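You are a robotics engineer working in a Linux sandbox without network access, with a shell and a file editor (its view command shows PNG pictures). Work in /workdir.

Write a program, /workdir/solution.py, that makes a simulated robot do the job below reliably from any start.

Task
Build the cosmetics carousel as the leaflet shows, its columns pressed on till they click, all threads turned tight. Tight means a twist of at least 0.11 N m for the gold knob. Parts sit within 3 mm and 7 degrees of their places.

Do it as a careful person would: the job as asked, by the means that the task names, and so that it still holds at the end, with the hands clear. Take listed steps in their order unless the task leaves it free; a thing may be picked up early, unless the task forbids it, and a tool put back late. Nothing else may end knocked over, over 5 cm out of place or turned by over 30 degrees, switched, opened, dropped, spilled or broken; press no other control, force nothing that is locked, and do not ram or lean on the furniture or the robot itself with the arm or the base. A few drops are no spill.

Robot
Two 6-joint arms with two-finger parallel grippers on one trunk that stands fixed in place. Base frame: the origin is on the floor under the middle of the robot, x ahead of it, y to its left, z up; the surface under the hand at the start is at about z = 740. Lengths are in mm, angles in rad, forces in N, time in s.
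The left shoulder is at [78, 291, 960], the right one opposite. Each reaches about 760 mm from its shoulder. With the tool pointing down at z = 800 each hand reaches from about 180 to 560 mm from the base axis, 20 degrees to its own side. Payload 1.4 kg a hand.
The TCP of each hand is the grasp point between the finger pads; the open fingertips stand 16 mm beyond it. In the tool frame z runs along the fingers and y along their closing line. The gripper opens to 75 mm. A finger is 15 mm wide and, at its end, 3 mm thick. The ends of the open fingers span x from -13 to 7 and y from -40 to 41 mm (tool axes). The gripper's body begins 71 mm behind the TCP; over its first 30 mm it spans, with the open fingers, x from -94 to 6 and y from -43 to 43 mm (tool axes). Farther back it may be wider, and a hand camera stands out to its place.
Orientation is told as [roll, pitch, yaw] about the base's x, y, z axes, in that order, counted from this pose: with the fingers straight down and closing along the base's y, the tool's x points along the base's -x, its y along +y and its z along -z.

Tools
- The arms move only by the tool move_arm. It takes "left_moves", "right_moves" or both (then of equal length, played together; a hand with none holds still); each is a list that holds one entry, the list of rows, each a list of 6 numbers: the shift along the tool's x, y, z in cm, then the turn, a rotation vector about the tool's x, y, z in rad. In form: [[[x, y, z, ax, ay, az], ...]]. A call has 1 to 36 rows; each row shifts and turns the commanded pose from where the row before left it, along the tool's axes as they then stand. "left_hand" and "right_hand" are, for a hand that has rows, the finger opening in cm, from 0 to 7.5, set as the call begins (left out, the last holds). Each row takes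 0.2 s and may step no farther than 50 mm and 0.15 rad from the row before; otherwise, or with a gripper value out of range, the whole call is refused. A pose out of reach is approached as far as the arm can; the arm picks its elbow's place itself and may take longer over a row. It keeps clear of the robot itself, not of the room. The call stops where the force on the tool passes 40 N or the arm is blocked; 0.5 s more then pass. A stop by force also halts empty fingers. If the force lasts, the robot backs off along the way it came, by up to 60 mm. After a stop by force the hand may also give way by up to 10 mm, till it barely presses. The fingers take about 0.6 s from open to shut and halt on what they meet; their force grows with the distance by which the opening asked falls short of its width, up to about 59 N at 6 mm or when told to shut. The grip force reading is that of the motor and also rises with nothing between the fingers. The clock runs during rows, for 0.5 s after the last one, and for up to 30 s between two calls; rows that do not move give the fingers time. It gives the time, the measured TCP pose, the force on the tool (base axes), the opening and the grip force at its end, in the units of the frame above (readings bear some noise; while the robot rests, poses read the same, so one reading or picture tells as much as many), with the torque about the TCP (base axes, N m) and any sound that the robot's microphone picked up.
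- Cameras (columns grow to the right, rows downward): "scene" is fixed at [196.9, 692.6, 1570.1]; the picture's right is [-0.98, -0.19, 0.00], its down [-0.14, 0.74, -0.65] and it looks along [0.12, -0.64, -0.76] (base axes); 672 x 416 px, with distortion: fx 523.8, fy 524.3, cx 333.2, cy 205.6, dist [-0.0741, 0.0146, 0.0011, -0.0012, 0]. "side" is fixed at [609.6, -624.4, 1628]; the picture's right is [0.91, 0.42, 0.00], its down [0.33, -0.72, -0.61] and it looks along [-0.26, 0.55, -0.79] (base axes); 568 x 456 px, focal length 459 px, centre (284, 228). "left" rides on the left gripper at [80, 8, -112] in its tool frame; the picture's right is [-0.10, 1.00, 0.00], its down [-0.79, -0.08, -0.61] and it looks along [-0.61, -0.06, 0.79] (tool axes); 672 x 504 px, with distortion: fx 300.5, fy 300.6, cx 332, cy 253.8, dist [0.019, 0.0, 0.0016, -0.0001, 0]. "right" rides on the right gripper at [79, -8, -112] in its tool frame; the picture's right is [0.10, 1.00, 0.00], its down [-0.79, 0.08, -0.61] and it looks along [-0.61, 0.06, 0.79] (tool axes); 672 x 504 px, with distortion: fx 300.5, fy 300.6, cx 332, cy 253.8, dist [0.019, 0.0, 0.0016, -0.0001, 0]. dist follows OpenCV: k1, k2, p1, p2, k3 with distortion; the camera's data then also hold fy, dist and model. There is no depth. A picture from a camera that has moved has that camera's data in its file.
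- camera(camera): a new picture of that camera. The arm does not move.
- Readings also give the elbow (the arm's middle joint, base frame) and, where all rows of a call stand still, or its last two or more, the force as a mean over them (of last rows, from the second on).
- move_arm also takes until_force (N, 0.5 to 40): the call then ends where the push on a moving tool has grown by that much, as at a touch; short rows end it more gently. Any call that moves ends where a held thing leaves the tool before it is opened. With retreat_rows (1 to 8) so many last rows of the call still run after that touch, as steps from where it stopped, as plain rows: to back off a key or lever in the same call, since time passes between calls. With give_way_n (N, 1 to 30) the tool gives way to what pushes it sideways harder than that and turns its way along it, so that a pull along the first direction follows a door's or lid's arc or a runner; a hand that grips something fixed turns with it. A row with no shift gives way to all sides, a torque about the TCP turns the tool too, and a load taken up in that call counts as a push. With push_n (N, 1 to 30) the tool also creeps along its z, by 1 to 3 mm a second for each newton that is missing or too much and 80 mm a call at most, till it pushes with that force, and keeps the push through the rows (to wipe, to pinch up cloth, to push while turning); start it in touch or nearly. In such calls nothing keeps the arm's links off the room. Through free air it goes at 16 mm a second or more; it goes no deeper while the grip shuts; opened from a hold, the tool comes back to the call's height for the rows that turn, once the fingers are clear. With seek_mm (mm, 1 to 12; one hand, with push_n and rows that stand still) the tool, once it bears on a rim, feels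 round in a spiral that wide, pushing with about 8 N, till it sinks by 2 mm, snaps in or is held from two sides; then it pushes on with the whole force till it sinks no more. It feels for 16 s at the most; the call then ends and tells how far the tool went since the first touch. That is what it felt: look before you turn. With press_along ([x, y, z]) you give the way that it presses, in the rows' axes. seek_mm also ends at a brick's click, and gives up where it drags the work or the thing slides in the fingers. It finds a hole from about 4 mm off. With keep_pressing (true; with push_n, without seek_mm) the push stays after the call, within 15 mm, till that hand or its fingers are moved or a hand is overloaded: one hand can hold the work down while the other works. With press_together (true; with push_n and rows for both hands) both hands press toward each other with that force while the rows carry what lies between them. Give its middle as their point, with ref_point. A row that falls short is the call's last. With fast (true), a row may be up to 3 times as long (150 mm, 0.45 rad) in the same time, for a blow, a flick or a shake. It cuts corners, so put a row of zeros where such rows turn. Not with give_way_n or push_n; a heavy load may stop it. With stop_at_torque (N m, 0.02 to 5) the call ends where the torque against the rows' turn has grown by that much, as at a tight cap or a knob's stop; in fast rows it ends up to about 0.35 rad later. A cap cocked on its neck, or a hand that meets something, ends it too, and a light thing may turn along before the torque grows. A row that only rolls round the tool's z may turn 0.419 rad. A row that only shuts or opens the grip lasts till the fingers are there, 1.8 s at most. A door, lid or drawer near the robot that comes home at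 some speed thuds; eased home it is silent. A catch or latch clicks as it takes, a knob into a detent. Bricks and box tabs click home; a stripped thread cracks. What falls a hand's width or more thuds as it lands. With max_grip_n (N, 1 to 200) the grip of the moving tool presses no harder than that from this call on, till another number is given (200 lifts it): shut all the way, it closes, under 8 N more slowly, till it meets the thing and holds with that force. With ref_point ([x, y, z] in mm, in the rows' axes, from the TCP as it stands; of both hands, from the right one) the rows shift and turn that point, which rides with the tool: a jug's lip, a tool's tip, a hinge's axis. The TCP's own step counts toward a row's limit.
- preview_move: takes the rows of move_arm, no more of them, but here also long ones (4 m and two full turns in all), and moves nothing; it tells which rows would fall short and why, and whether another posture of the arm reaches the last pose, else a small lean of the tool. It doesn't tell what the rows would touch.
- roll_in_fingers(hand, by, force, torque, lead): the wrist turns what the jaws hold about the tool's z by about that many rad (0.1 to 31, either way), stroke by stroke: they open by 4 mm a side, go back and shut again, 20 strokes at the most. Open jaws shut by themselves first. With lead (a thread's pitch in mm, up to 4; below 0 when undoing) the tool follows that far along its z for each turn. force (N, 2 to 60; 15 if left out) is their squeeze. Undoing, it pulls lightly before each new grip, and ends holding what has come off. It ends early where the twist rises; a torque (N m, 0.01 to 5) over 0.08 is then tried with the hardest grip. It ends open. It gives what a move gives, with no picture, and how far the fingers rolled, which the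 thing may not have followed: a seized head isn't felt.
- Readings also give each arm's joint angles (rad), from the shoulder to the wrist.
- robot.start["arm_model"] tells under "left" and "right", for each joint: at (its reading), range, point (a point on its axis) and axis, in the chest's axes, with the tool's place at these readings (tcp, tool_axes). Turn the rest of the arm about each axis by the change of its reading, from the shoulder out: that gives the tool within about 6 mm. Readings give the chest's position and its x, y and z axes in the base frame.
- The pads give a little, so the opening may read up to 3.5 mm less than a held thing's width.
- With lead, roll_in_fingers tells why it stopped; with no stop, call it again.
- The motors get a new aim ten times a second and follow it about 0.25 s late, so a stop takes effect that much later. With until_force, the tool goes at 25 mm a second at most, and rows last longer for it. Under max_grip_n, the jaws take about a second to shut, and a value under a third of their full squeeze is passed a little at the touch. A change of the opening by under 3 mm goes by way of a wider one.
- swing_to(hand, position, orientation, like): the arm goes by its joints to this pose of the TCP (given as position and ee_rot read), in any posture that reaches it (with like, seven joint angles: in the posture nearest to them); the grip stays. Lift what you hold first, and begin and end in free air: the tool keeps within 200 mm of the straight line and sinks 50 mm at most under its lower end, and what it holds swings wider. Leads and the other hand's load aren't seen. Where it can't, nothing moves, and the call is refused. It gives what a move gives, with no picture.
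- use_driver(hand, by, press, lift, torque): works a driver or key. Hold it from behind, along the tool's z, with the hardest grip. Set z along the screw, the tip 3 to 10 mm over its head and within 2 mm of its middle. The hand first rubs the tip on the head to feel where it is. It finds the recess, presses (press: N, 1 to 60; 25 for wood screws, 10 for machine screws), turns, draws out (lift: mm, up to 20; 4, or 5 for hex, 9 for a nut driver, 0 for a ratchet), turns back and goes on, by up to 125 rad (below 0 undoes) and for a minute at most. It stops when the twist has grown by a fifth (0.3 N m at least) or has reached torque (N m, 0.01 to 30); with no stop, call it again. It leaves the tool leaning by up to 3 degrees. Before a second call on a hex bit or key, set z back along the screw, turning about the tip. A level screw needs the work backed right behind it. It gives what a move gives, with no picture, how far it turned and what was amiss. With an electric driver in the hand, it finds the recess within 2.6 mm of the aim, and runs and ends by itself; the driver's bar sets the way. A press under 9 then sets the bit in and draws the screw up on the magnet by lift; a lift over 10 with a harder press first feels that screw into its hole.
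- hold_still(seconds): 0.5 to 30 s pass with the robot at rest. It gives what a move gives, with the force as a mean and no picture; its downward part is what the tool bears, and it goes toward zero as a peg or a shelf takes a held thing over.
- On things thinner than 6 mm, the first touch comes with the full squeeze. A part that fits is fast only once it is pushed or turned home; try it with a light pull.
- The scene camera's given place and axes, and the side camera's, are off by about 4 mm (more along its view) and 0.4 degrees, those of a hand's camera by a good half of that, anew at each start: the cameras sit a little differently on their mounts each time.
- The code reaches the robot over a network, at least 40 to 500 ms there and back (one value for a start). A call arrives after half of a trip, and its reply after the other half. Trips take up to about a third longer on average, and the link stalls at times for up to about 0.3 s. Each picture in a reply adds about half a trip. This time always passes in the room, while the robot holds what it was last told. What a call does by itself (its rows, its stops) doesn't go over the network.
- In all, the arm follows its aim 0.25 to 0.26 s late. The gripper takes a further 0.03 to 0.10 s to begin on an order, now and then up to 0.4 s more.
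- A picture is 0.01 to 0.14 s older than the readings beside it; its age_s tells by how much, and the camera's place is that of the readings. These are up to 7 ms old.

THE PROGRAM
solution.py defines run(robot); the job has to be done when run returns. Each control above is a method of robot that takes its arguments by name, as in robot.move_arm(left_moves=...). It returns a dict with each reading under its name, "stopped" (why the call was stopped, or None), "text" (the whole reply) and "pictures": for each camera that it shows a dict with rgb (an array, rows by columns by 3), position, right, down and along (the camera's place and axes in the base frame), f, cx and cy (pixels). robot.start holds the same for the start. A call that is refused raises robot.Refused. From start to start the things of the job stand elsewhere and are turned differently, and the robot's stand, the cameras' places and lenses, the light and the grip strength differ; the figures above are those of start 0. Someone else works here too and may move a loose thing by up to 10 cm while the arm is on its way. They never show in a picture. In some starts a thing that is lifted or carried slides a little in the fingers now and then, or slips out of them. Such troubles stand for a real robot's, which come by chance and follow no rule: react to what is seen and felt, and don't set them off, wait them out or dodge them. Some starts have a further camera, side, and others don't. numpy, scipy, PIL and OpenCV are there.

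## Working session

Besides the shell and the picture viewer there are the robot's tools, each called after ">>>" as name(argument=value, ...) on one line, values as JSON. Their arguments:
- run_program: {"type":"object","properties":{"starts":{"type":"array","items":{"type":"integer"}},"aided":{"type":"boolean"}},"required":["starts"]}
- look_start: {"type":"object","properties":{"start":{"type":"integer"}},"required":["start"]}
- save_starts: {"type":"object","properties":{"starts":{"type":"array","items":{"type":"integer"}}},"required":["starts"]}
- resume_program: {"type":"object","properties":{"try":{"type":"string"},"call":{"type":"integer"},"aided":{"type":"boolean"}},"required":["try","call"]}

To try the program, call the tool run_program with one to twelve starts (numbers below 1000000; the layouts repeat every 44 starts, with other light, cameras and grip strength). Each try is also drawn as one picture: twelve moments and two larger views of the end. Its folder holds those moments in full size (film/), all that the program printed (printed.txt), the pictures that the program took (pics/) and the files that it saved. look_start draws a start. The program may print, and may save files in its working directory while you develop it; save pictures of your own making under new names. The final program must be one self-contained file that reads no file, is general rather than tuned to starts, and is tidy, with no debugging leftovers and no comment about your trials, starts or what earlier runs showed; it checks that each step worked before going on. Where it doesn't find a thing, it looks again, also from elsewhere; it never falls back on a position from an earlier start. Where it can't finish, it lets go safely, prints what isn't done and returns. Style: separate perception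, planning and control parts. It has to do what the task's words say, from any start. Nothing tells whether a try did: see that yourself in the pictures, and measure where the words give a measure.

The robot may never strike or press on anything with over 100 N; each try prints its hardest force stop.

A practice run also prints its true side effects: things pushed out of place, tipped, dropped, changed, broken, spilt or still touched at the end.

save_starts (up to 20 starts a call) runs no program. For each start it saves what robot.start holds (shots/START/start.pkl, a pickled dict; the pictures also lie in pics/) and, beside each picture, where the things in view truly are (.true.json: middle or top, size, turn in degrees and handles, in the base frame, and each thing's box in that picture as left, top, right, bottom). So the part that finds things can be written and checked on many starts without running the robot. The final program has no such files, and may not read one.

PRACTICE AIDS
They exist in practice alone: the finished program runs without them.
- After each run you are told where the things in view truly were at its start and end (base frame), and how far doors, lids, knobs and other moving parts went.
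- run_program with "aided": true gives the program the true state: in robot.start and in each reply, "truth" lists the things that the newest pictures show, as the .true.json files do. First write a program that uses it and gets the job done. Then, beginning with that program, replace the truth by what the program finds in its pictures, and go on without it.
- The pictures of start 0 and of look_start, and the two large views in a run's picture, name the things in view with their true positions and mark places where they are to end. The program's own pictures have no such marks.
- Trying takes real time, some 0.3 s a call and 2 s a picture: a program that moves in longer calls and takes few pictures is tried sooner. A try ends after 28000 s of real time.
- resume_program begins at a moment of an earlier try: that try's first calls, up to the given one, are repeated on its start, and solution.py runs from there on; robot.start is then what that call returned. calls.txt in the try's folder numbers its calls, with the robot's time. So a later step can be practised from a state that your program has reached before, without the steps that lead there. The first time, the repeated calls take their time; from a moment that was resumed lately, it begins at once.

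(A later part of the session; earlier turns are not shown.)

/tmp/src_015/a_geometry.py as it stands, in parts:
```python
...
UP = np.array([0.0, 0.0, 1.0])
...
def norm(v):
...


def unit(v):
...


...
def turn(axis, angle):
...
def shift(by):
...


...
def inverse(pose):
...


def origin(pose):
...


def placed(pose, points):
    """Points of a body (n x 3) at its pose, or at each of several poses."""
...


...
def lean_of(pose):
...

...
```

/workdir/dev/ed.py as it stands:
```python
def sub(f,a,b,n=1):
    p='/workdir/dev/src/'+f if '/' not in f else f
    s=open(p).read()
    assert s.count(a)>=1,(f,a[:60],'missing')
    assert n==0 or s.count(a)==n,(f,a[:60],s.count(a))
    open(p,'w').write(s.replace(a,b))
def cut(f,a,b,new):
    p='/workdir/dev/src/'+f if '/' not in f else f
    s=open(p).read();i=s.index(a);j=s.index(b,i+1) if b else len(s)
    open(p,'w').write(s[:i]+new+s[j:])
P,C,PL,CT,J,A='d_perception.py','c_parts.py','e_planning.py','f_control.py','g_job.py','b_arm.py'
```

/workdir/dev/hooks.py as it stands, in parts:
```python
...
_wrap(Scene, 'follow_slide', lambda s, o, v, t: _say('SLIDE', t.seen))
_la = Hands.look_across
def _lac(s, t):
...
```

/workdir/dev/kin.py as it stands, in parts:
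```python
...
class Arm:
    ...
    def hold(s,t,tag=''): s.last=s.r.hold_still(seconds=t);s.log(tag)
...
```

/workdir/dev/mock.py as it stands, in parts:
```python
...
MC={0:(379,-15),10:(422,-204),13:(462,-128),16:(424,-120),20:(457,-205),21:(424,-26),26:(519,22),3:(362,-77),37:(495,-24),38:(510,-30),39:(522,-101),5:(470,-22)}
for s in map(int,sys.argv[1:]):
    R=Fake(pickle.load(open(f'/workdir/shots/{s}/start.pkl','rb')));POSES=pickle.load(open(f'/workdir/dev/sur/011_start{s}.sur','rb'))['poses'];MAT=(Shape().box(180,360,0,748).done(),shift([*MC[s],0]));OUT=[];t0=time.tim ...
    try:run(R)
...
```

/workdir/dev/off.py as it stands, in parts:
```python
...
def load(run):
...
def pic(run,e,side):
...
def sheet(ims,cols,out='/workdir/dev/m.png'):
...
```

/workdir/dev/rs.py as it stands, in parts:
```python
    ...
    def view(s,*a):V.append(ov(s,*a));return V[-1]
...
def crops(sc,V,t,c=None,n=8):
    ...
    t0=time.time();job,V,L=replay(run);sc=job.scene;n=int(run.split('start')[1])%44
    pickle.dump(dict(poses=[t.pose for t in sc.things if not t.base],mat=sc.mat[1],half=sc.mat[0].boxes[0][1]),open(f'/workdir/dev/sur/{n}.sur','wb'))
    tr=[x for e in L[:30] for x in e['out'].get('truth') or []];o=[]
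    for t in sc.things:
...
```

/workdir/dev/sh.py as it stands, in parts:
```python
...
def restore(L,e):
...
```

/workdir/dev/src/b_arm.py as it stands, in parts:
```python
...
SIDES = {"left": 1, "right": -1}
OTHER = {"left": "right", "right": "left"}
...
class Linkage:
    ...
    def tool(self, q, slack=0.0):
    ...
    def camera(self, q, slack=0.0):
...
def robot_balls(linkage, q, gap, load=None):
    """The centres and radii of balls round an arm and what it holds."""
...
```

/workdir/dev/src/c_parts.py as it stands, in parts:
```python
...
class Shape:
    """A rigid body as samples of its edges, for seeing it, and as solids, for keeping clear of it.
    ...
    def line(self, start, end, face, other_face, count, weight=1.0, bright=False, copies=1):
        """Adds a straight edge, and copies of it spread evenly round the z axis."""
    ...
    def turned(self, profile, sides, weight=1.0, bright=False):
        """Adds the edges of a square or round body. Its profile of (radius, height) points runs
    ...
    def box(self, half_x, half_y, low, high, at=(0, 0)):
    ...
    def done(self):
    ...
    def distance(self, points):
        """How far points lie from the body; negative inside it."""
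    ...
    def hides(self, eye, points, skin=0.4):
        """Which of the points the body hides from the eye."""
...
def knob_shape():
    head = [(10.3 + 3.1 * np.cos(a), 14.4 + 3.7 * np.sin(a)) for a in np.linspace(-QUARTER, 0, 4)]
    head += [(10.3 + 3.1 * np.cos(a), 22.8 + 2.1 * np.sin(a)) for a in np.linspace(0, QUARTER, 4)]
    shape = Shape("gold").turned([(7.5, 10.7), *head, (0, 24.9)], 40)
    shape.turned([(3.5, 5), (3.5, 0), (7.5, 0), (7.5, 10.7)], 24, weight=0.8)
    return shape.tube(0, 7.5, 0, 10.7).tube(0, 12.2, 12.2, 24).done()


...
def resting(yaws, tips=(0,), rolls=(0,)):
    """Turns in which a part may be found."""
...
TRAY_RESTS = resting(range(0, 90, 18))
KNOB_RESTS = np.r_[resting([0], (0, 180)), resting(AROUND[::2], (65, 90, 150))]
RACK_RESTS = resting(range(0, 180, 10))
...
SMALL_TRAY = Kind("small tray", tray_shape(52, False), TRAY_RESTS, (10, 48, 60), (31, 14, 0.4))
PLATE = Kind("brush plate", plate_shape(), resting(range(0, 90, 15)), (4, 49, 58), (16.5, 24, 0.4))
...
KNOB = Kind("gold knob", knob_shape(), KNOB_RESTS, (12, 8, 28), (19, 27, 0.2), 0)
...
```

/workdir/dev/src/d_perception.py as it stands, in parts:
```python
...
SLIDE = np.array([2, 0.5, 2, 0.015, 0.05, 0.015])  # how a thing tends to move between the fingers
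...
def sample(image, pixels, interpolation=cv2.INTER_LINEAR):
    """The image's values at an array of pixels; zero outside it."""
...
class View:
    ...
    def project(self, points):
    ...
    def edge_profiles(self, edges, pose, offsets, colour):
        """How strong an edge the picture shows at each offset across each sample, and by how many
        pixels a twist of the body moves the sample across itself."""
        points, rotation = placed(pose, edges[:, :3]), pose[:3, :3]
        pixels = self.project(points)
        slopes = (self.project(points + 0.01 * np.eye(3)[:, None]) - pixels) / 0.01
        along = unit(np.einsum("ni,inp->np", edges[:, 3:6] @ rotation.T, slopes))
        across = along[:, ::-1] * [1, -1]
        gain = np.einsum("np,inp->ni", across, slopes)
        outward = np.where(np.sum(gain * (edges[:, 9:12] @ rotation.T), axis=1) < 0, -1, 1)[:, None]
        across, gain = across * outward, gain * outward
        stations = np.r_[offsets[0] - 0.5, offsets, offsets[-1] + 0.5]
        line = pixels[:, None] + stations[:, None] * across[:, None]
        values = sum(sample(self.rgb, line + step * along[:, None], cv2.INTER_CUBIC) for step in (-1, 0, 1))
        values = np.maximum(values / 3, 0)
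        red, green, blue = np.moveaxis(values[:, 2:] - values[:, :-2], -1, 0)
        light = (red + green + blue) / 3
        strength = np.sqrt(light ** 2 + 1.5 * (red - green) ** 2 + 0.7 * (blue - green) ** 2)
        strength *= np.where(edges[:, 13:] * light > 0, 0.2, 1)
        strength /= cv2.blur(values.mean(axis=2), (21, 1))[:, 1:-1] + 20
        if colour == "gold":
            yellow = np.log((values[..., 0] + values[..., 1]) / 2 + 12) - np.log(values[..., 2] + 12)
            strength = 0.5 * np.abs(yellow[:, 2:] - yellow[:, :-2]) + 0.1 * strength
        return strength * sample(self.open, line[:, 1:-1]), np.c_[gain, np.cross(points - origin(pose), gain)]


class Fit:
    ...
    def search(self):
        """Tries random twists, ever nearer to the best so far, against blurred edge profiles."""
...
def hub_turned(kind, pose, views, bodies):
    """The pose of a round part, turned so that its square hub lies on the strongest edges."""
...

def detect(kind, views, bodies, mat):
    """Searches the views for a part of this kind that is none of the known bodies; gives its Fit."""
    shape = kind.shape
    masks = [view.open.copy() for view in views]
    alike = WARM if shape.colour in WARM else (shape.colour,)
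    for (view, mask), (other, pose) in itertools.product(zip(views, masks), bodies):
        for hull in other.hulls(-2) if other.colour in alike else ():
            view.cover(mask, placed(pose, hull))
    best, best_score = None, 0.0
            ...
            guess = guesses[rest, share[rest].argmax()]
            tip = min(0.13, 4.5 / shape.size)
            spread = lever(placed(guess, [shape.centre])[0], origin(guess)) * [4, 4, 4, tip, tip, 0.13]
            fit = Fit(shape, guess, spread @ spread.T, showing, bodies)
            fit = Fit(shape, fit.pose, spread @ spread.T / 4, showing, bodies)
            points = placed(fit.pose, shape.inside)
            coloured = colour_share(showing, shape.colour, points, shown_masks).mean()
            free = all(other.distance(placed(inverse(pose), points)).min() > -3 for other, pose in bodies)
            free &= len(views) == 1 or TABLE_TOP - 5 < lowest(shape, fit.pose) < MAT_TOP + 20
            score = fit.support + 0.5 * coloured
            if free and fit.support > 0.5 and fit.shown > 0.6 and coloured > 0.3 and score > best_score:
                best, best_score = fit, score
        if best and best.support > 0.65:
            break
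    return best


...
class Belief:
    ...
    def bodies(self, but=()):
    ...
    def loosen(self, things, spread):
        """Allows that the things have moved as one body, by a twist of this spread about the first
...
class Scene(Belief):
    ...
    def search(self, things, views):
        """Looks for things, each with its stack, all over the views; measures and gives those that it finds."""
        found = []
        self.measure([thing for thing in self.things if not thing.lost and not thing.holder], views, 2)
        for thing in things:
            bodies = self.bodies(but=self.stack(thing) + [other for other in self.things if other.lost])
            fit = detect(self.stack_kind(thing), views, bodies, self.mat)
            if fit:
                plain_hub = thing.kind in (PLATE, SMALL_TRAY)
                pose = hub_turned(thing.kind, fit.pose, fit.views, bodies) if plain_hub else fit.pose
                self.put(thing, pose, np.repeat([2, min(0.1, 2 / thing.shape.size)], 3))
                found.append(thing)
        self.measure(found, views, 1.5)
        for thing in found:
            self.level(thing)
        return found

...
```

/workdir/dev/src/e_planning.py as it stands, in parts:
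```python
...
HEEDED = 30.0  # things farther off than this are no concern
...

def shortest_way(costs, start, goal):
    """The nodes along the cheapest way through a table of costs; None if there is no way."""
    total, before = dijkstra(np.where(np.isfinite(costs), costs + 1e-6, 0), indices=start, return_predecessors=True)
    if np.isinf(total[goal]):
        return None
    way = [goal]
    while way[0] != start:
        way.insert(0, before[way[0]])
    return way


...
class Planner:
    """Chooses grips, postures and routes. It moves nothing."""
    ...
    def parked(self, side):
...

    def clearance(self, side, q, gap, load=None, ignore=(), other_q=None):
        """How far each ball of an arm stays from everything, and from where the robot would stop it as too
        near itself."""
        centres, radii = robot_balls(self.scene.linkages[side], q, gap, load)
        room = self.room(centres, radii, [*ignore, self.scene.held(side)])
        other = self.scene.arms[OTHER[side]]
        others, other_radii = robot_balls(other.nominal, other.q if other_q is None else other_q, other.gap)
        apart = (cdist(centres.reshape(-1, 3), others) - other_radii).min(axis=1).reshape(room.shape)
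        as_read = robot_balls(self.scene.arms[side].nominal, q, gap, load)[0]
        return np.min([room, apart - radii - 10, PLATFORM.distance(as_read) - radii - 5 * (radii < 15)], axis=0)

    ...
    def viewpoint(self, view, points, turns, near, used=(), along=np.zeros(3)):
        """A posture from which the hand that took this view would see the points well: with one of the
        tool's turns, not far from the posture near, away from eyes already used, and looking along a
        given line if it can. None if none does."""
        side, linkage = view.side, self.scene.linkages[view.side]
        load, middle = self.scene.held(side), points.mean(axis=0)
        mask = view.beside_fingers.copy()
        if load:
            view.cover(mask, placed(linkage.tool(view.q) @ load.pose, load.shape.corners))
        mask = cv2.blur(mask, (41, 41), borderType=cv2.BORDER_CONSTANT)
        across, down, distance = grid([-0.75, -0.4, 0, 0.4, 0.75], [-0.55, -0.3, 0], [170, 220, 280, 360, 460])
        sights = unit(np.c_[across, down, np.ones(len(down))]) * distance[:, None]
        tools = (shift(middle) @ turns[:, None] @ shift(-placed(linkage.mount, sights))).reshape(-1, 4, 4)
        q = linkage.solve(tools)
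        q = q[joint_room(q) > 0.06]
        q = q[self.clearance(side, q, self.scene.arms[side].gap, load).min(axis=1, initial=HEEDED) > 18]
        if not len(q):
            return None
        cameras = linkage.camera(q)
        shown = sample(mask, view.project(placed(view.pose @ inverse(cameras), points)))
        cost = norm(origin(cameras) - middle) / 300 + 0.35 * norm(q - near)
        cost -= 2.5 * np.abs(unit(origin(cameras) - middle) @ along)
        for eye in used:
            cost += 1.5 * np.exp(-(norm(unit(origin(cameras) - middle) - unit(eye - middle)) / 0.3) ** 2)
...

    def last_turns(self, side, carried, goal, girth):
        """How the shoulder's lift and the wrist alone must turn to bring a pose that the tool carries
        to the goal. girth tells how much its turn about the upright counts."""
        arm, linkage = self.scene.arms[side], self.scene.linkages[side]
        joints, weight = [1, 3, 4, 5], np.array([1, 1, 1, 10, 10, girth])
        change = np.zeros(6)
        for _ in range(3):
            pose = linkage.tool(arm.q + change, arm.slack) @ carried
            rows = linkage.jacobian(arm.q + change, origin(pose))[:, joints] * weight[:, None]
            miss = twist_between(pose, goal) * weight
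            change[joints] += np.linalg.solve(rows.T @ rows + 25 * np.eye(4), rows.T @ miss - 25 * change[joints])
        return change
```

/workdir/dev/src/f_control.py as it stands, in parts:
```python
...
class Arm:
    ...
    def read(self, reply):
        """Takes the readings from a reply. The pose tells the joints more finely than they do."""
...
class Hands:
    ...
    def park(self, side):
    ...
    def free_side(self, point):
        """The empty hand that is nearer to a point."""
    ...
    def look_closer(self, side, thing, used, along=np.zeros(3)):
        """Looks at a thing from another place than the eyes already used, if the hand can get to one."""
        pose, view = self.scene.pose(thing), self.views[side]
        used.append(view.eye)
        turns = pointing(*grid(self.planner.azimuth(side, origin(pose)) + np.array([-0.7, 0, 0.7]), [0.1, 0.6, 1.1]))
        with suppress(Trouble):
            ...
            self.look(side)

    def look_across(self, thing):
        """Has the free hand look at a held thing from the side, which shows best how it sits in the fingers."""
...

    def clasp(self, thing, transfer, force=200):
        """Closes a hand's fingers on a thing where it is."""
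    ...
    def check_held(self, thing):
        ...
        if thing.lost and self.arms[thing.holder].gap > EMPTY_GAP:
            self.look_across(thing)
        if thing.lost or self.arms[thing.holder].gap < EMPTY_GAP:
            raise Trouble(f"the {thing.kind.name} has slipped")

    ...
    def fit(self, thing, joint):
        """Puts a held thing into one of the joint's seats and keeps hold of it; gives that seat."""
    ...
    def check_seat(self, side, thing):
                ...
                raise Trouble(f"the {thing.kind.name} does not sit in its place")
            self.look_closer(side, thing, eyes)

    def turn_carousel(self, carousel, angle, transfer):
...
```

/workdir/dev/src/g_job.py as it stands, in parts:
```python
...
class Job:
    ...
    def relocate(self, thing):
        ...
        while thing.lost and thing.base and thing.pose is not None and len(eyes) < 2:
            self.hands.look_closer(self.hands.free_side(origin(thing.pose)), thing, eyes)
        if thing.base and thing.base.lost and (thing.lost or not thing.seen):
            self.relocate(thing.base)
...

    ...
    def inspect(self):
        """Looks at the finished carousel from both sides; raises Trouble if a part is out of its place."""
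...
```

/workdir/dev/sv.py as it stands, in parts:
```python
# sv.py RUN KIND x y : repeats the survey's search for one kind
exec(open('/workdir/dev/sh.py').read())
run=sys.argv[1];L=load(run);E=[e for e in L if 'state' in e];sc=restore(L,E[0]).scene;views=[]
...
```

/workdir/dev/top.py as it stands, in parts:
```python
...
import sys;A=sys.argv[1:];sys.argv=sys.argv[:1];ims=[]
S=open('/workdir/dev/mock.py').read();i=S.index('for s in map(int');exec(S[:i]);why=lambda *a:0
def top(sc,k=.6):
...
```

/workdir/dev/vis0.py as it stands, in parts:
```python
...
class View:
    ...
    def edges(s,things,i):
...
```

```bash
cd /workdir; python - <<'E'
exec(open('/workdir/dev/ed.py').read())
M='/workdir/dev/mock.py'
cut(M,"MC={0:","for s in map","")
cut(M,"POSES=pickle.load","OUT=[];t0","S=pickle.load(open(f'/workdir/dev/sur/{s}.sur','rb'));POSES=S['poses'];MAT=(Shape().box(*S['half'][:2],0,748).done(),S['mat']);")
E
export PYTHONWARNINGS=ignore
python dev/rs.py $(ls runs | grep 015_) 016_start4412 016_start4413 > /tmp/a 2>&1 &
python dev/rs.py 016_start44{17,18,19,20,22,37,39} KNOB 016_start44{11,16,38}; wait; cat /tmp/a
```

```text
Still running in the background as job /tmp/bash_jobs.1000/5121168eefb9 (pid 6518).
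```

View /workdir/dev/m.png

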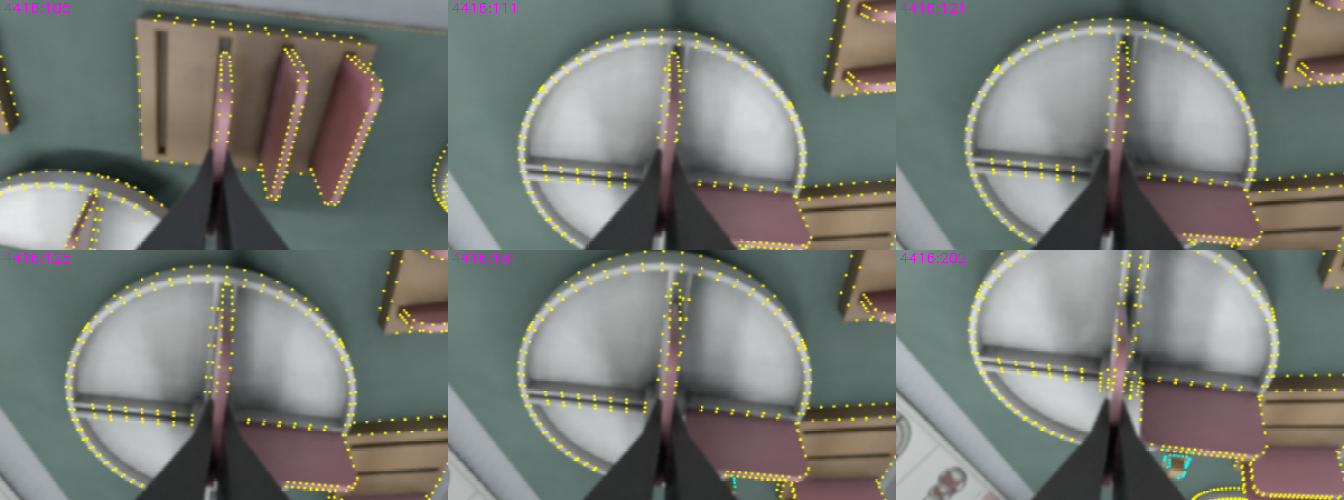

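```bash
cat /tmp/bash_jobs.1000/5121168eefb9/stdout /tmp/a; ls /workdir/dev/sur | grep -v 011 | paste -sd' '; top -b -n1 | head -12 | tail -6; sed -i '1s/^import sys,os;/import sys,os,warnings;warnings.simplefilter("ignore");os.environ["OMP_NUM_THREADS"]=os.environ["OPENBLAS_NUM_THREADS"]="1";/' /workdir/dev/off.py
```

```text
0.sur 1.sur 10.sur 17.sur 18.sur 19.sur 2.sur 20.sur 22.sur 3.sur 37.sur 4.sur 5.sur 6.sur
  PID USER      PR  NI    VIRT    RES    SHR S  %CPU  %MEM     TIME+ COMMAND
 6522 agent     20   0 1144100 678480  57380 R 123.9  16.6   9:49.89 python3.13
 6521 agent     20   0 1159280 692556  57540 R  69.4  17.0   9:35.65 python3.13
  440 root      20   0   39936  21752   5640 S   5.0   0.5   3:29.61 python3.13
    1 root      10 -10   67072  14220  10008 S   0.0   0.3   1:45.96 process_a+
    2 root      20   0       0      0      0 S   0.0   0.0   0:00.01 kthreadd
```

```bash
cd /workdir; cat > /tmp/p.py <<'E'
exec(open('/workdir/dev/ed.py').read())
sub(PL,'''    def clearance(self, side, q, gap, load=None, ignore=(), other_q=None):
        """How far each ball of an arm stays from everything, and from where the robot would stop it as too
        near itself."""''','''    def clearance(self, side, q, gap, load=None, ignore=(), other_q=None, berth=10):
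        """How far each ball of an arm stays from everything, from a berth round the other arm, and from
        where the robot would stop it as too near itself."""''')
sub(PL,'apart - radii - 10,','apart - radii - berth,')
cut(PL,'''        q = q[self.clearance(side, q, self.scene.arms[side].gap, load)''','    def last_turns','''        q = q[self.clearance(side, q, arm.gap, load, berth=45).min(axis=1, initial=HEEDED) > 18]
        if not len(q):
            return None
        cameras, other = linkage.camera(q), self.scene.arms[OTHER[side]]
        eyes = origin(cameras)
        shown = sample(mask, view.project(placed(view.pose @ inverse(cameras), points)))
        shown *= ~behind(*robot_balls(self.scene.linkages[other.side], other.q, other.gap), eyes, points)
        cost = norm(eyes - middle) / 300 + 0.35 * norm(q - near) - 1.5 * np.abs(unit(eyes - middle) @ along)
        for eye in used:
            cost += 1.5 * np.exp(-(norm(unit(eyes - middle) - unit(eye - middle)) / 0.3) ** 2)
        best = np.argsort(cost - 3 * shown.mean(axis=1))[:60]
        for i, (shape, pose) in itertools.product(best, self.scene.bodies(but=[load])):
            if shape.distance(placed(inverse(pose), [middle]))[0] > 5:
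                local = placed(inverse(pose), np.r_[[eyes[i]], points])
                shown[i] *= ~shape.hides(local[0], local[1:])
        if not load:
            cost[best] += 2 * (self.clearance(side, np.linspace(arm.q, q[best], 8)[2:], arm.gap).min(axis=(0, 2)) < 5)
        return q[min(best, key=lambda i: cost[i] - 3 * shown[i].mean())]

''')
sub(PL,'''        side, linkage = view.side, self.scene.linkages[view.side]
''','''        side, arm, linkage = view.side, self.scene.arms[view.side], self.scene.linkages[view.side]
''')
sub(PL,'''def shortest_way(''','''def behind(centres, radii, eyes, points):
    """For each eye, which of the points any of the balls hides."""
    rays, offsets = eyes[:, None] - points, centres - points[:, None]
    along = np.einsum("epi,pbi->epb", unit(rays), offsets)
    return np.any((along > 0) & (along < norm(rays)[..., None]) & (norm(offsets) ** 2 - along ** 2 < radii ** 2), axis=-1)


def shortest_way(''')
cut(CT,'    def look_across','    def clasp','''    def watch(self, thing):
        """Has the free hand look at a held thing from the side, which shows best how it sits in the fingers."""
        self.scene.loosen([thing], 0.35 * SLIDE)
        self.look_closer(OTHER[thing.holder], thing, [self.views[thing.holder].eye], self.scene.tool(thing.holder)[:3, 1])

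''')
sub(CT,'''        used.append(view.eye)
''','')
sub(CT,'''            self.look_across(thing)
        if thing.lost or''','''            self.watch(thing)
            self.park(OTHER[thing.holder])
        if thing.lost or''')
sub(CT,'''            self.look_closer(side, thing, eyes)
''','''            eyes.append(self.views[side].eye)
            self.look_closer(side, thing, eyes)
''')
sub(J,'''            self.hands.look_closer(self.hands.free_side(origin(thing.pose)), thing, eyes)
''','''            side = self.hands.free_side(origin(thing.pose))
            eyes.append(self.hands.views[side].eye)
            self.hands.look_closer(side, thing, eyes)
''')
H='/workdir/dev/hooks.py'
sub(H,'Hands.look_across','Hands.watch',0)
E
python /tmp/p.py; sleep 240; cat /tmp/bash_jobs.1000/5121168eefb9/stdout /tmp/a
```

```text
016_start4417 17 70
016_start4418 18 70
016_start4419 19 84 gk:[549.  74. 747.] lean11 low746
016_start4420 20 98 gr:[ 636. -316.  747.] lean16 low739
016_start4422 22 122 gk:[ 756. -117.  748.] lean10 low747
016_start4437 37 65 sc:[ 670. -140.  750.] lean77 low739 sc:[670.  31. 750.] lean75 low739
016_start4439 39 86 sc:[ 711. -135.  750.] lean89 low739 sc:[ 705. -300.  750.] lean73 low740
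016_start4411 11 82 gk:[680.   4. 766.] lean175 low741
016_start4416 16 84 sc:[ 602. -178.  751.] lean87 low740 gk:[ 658. -272.  744.] lean63 low738
016_start4438 38 85 sc:[ 692. -144.  751.] lean83 low739 gk:[741. -41. 742.] lean57 low735
```

View /workdir/dev/m.png

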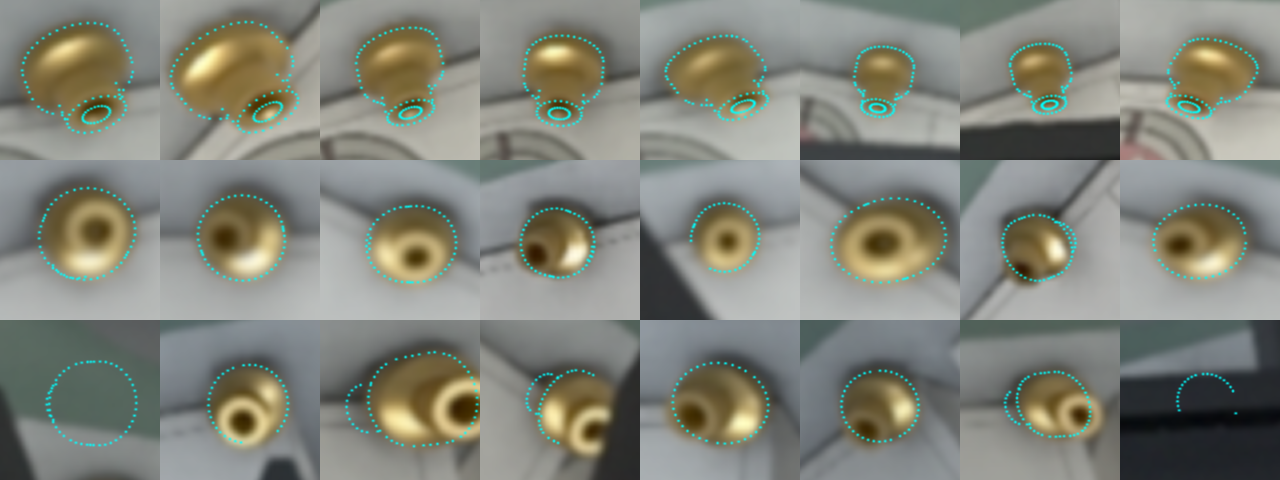

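```bash
cd /workdir; cat /tmp/a; cat > /tmp/p.py <<'E'
exec(open('/workdir/dev/ed.py').read())
sub(C,'''    shape.turned([(3.5, 5), (3.5, 0), (7.5, 0), (7.5, 10.7)], 24, weight=0.8)
''','''    shape.turned([(3.5, 0), (7.5, 0), (7.5, 10.7)], 24, weight=0.8)
    shape.line([3.4, -1, 0], [3.4, 1, 0], -UP, [-1, 0, 0], 1, 0.3, bright=True, copies=16)
''')
sub(P,'''            strength = 0.5 * np.abs(yellow[:, 2:] - yellow[:, :-2]) + 0.1 * strength
''','''            strength = np.where(edges[:, 13:], strength, 0.5 * np.abs(yellow[:, 2:] - yellow[:, :-2]) + 0.1 * strength)
''')
sub(P,'''def detect(kind''','''def stem_turned(pose, views):
    """The knob's pose, turned about its head toward the dark hole in its stem if the views show one."""
    head = KNOB.hold[0] * UP
    poses = shift(placed(pose, [head])[0]) @ resting(range(0, 360, 4), range(90, 181, 4)) @ shift(-head)
    points = placed(poses, np.r_[[0.5 * UP], 5.4 * turn(Z, np.arange(8) * np.pi / 4)[:, :3, 0]])
    darkness, count = 0.0, 1.0
    for view in views:
        facing = np.sum(unit(origin(poses) - view.eye) * poses[:, :3, 2], axis=1) > 0.5
        brightness = sample(view.tints[..., 2], view.project(points))
        darkness += facing * np.clip(brightness[:, 1:].min(axis=1) - brightness[:, 0], -0.3, 0.6)
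        count += facing
    darkness /= count
    return poses[darkness.argmax()] if darkness.max() > 0.2 else pose


def detect(kind''')
sub(P,'''                plain_hub = thing.kind in (PLATE, SMALL_TRAY)
                pose = hub_turned(thing.kind, fit.pose, fit.views, bodies) if plain_hub else fit.pose
''','''                pose = stem_turned(fit.pose, fit.views) if thing.kind is KNOB else fit.pose
                if thing.kind in (PLATE, SMALL_TRAY):
                    pose = hub_turned(thing.kind, pose, fit.views, bodies)
''')
sub(P,'TABLE_TOP - 5 < lowest','TABLE_TOP - 8 < lowest')
sub(C,'(65, 90, 150)','(65, 90, 120, 150)')
sub('/workdir/dev/rs.py',"    tr=[x for e in","    pickle.dump(([(v.side,v.q,v.slack) for v in V],{k:l.errors for k,l in sc.linkages.items()},[t.pose for t in sc.things],sc.covariance),open(f'/tmp/{run}.st','wb'))\n    tr=[x for e in")
E
python /tmp/p.py; cat > dev/kn.py <<'E'
# kn.py RUN... : repeats the survey's search for the knob
exec(open('/workdir/dev/sh.py').read());exec(open('/workdir/dev/rs.py').read().split('\n',2)[2])
ims=[]
_s=stem_turned
def stem_turned(p,v):
    import inspect;src=inspect.getsource(_s).replace('    return poses[','    print("dark %.2f"%darkness.max(),end=" ")\n    return poses[').replace('stem_turned','f');g=dict(globals());exec(src,g);return g['f'](p,v)
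for run in sys.argv[1:]:
    L=load(run);E=[e for e in L if 'state' in e];sc=restore(L,E[0]).scene;views=[]
    for k in SIDES:sc.arms[k].q=Planner(sc).parked(k)
    for e in L:
        if e['call']=='camera' and e['n']<E[0]['n']:
            a=sc.arms[e['side']];q=a.q;vars(a).update(q=e['q'],slack=e['slack'],gap=e['gap']);views.append(sc.view(e['side'],pic(run,e,e['side'])));a.q=q
    t=sc.things[-1];t.pose=None;sc.search([t],sorted(views,key=lambda v:v.side))
    n=int(run.split('start')[1])%44;S=pickle.load(open(f'/workdir/dev/sur/{n}.sur','rb'));S['poses'][-1]=t.pose;pickle.dump(S,open(f'/workdir/dev/sur/{n}.sur','wb'))
    c=placed(inverse(sc.mat[1])@t.pose,t.shape.edges[:,:3]);gap=(c[:,0]-sc.mat[0].boxes[0][1][0]-(c[:,2]-740)/np.tan(1)).max()
    print(run,origin(t.pose).round(),'lean %.0f low %.0f gap %.0f'%(np.degrees(lean_of(t.pose)),c[:,2].min(),gap),flush=True)
    if lean_of(t.pose)>.3:ims+=crops(sc,views,t)
if ims:sheet(ims,8)
E
python dev/kn.py 016_start44{19,22,37,12} > /tmp/a 2>&1 & time python dev/kn.py 016_start44{11,16,38}; wait; cat /tmp/a
```

```text
015_start44 0 73
015_start45 1 78
015_start46 2 74
015_start47 3 84 st:[246. 283. 748.] lean9 low740
015_start48 4 106
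015_start49 5 74 st:[381. 347. 747.] lean7 low741 lc:[647. -50. 750.] lean60 low740
015_start50 6 85
015_start51 7 76
015_start52 8 85
015_start53 9 83 st:[264. 212. 747.] lean8 low741
015_start54 10 54 lc:[ 595. -324.  749.] lean59 low740
015_start65 21 30 sc:[ 611. -236.  750.] lean89 low739
016_start4412 12 36 sc:[ 657. -147.  751.] lean91 low740
016_start4413 13 37 sc:[ 640. -153.  750.] lean85 low739
dark 0.43 016_start4411 [678.   5. 765.] lean 173 low 739 gap 52
dark 0.50 016_start4416 [ 629. -268.  766.] lean 136 low 740 gap 38
dark 0.40 016_start4438 [715. -34. 766.] lean 140 low 740 gap 42
dark 0.07 016_start4419 [549.  73. 747.] lean 10 low 746 gap -4
dark 0.04 016_start4422 [ 757. -117.  748.] lean 11 low 747 gap -0
dark 0.00 016_start4437 [627.  30. 748.] lean 0 low 748 gap -41
dark 0.01 016_start4412 [ 587. -307.  748.] lean 0 low 748 gap -66
real	0m11.937s
user	0m10.189s
sys	0m0.444s
```

View /workdir/dev/m.png

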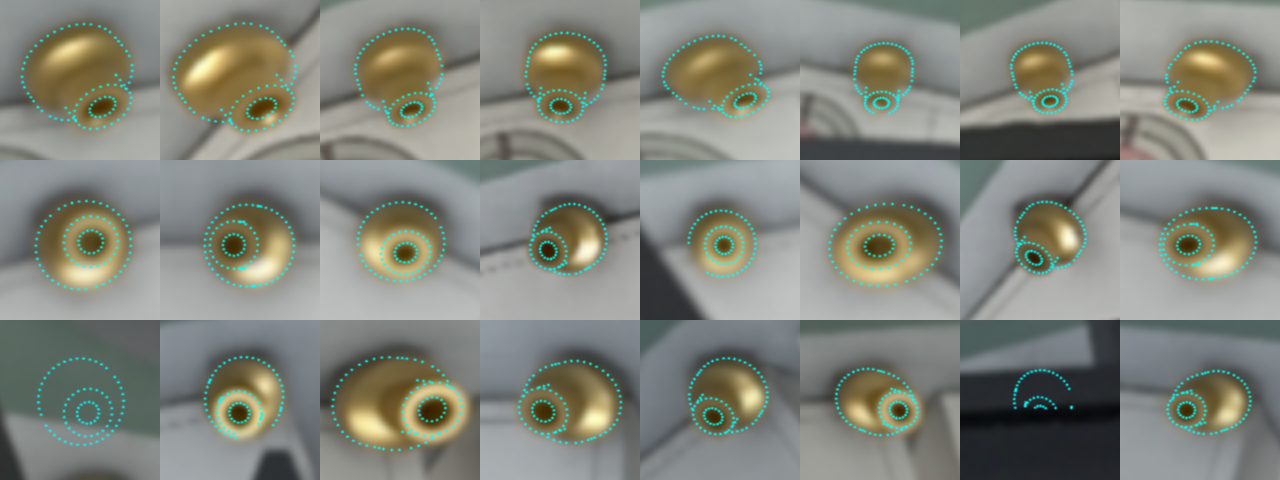

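```bash
cd /workdir; ls; ls dev dev/src; wc -l dev/src/*.py; cat dev/hooks.py
```

```text
dev
pics
runs
shots
solution.py
start0
dev:
ba.pkl
ba.py
base.py
c_parts_G.txt
cal1.pkl
cal1.py
cal2.pkl
cal2.py
cal3.py
cal4.py
cal5.py
cal6.py
cam.py
crops.py
e1.py
e2.py
e3.py
e4.py
e5.py
e6.py
e7.py
e8.py
ed.py
fa.py
fitkin.py
ft.py
hooks.py
ins.py
jump.py
kin.py
kn.py
kp.py
ks.py
lay.py
lg.py
m.png
mock.py
mockall.sh
mont.py
off.py
pp.py
rp.py
rs.py
sh.py
slab.pkl
slab.py
src
sur
sv.py
t1.py
t10.py
t11.py
t2.py
t3.py
t4.py
t5.py
t6.py
t7.py
t8.py
t9.py
top.py
tr.py
vis0.py
why.py
wrap.py

dev/src:
a_geometry.py
b_arm.py
c_parts.py
d_perception.py
e_planning.py
f_control.py
g_job.py
   127 dev/src/a_geometry.py
   123 dev/src/b_arm.py
   266 dev/src/c_parts.py
   685 dev/src/d_perception.py
   385 dev/src/e_planning.py
   593 dev/src/f_control.py
   223 dev/src/g_job.py
  2402 total

# ---- development hooks ----
import pickle, time, traceback
np.set_printoptions(precision=2, suppress=True, linewidth=190)
LOG = []; T0 = time.time(); CAP = 3900
class Spy:
    def __init__(s, r): s.r = r; s.start = r.start; s.Refused = r.Refused; s.n = 0; s.clock = 0; s.truth = r.start.get('truth'); s.note('start', {}, r.start)
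    def note(s, name, kw, out):
        o = {k: v for k, v in out.items() if k not in ('pictures', 'arm_model') and (k != 'text' or name != 'move_arm')}
        o['pictures'] = {c: {k: v for k, v in p.items() if k != 'rgb'} for c, p in (out.get('pictures') or {}).items()}
        s.clock = out.get('clock', s.clock); s.truth = out.get('truth') or s.truth
        LOG.append(dict(n=s.n, call=name, kw={k: v for k, v in kw.items() if 'moves' not in k}, out=o))
    def __getattr__(s, name):
        def f(**kw):
            if time.time() - T0 > CAP: raise TimeoutError
            out = getattr(s.r, name)(**kw); s.n += 1; s.note(name, kw, out); return out
        return f
def _wrap(cls, name, after):
    old = getattr(cls, name)
    def new(self, *a, **k):
        out = old(self, *a, **k); after(self, out, *a, **k); return out
    setattr(cls, name, new)
_wrap(Arm, 'play', lambda s, o, *a, **k: LOG[-1].update(side=s.side, q=s.q.copy(), aim=s.aim.copy(), aims=np.array(a[0])))
_wrap(Arm, 'follow', lambda s, o, *a, **k: LOG[-1].update(follow=1, trim=s.friction_trim.copy(), slack=s.slack.copy()))
_wrap(Arm, 'picture', lambda s, o: LOG[-1].update(side=s.side, q=s.q.copy(), aim=s.aim.copy(), slack=s.slack.copy(), gap=s.gap))

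def _ab(t): return ''.join(w[0] for w in t.kind.name.split()) + str((t.state.start - 84) // 6)
def _say(*a): _OUT.write(f'{SPY.n} {SPY.clock:.0f}s ' + ' '.join(str(x) for x in a) + '\n'); _OUT.flush()
_OUT = open('trace.txt', 'w')
_wrap(Scene, 'track', lambda s, o, v, t, *a, **k: setattr(t, '_fit', (o.support, o.shown, o.spread)))
def _state(sc):
    return dict(things=[(t.pose, t.holder, t.base and sc.things.index(t.base), t.seat, t.seen, t.misses) for t in sc.things], err={k: (l.mount, l.errors) for k, l in sc.linkages.items()},
                mat=sc.mat and (sc.mat[0].boxes[0], sc.mat[1]), arms={k: {n: getattr(a, n) for n in ('q', 'aim', 'slack', 'gap', 'load', 'friction_trim', 'pulse_trim')} for k, a in sc.arms.items()})
BASE_ = [None]
_wrap(Job, "next_joint", lambda s, o: BASE_.__setitem__(0, o and o.base))
def _looked(s, o, side):
    LOG[-1].update(state=_state(s.scene), cov=s.scene.covariance.astype(np.float32))
    _say('  look', side[0], ' '.join(f"{_ab(t)}{'*' if t.holder else ''}{'' if t.seen else '!'}:{t._fit[0]*100:.0f}/{t._fit[1]*100:.0f}" for t in s.scene.things if t.pose is not None and (t.holder or t.misses or t is BASE_[0])))
_wrap(Hands, 'look', _looked)
_KNOWN = ('stops so far', 'left_', 'right_', 'left joints allow', 'right joints allow', 'clock', 'stopped', 'text', 'pictures', 'truth', 'chest', 'arm_model')
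def _read(s, o, r):
    s.force = np.array(r[s.side + '_ft_force']); s.torque = np.array(r[s.side + '_wrist_torque'])
    x = {k: v for k, v in r.items() if not k.startswith(_KNOWN)}
    if x or r.get('stopped'): _say('  REPLY', x, r.get('stopped'))
_wrap(Arm, 'read', _read)
_wrap(Planner, 'last_turns', lambda s, o, *a: _say('  turns', (o[[1, 3, 4, 5]] * 1e3).round(1)))
_wrap(Hands, 'short_of', lambda s, o, t, *a: _say('  short', round(o, 1), s.arms[t.holder].force))
_wrap(Arm, 'press', lambda s, o, q, f: _say('  press', round(norm(f)), s.force))
_wrap(Arm, 'grip', lambda s, o, *a, **k: _say('  grip', a, s.gap))
_wrap(Scene, 'follow_slide', lambda s, o, v, t: _say('SLIDE', t.seen))
_la = Hands.watch
def _lac(s, t):
    p = t.pose; _la(s, t); _say('ACROSS', t.seen, twist_between(p, t.pose) * [1, 1, 1, 57, 57, 57])
Hands.watch = _lac
_wrap(Belief, 'spin', lambda s, o, t, a: _say('SPIN', round(a * 57)))
_wrap(Arm, 'stroke', lambda s, o, *a: _say('TOR', round(o * 100)))
_wrap(Hands, 'turn_knob', lambda s, o, side, k, *a: _say('KNOB', round(s.screwed, 1), '!' * (not k.seen), origin(inverse(k.base.pose) @ k.pose) - [0, 0, KNOB_SEAT]))
_clasp = Hands.clasp
def _cl(s, t, o, *a):
    _say('TRANSFER', _ab(t), origin(t.pose).round(), o.side[0], o.width, 'tilt', round(np.degrees(np.pi - lean_of(t.pose @ o.grip))), f'skew{o.skew}' * bool(o.skew), 'via' * (o.stopover is not None)); return _clasp(s, t, o, *a)
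Hands.clasp = _cl
_wrap(Trouble, '__init__', lambda s, o, *a: _say('TROUBLE', *a))
_wrap(Scene, 'search', lambda s, o, ts, v: len(ts) == 1 and _say('SEARCH', _ab(ts[0]), None if ts[0].lost else (origin(ts[0].pose).round(), round(lean_of(ts[0].pose), 1))))
def _ck(tag):
    pickle.dump(dict(_state(JOB.scene), cov=JOB.scene.covariance), open(f'ck{SPY.n}.pkl', 'wb')); _say('CHECKPOINT', tag)
def _pushed(s, o, side, t):
    _say('OK', twist_between(np.eye(4), inverse(t.base.pose @ t.seat) @ t.pose) * [1, 1, 1, 57, 57, 57]); _ck(_ab(t))
_wrap(Hands, 'check_seat', _pushed)
_wrap(Hands, 'survey', lambda s, o: _ck('survey lost: ' + ' '.join(_ab(t) for t in s.scene.things if t.lost)))
_wrap(Job, '__init__', lambda s, o, r: globals().update(JOB=s))
_run = run
def run(robot):
    global SPY
    t0 = time.time(); SPY = Spy(robot)
    try: _run(SPY)
    except TimeoutError: print('CAPPED')
    except Exception: traceback.print_exc()
    pickle.dump(LOG, open('log.pkl', 'wb')); print('real', round(time.time() - t0), 'cpu', round(time.process_time()), 'sim', round(SPY.clock))
```

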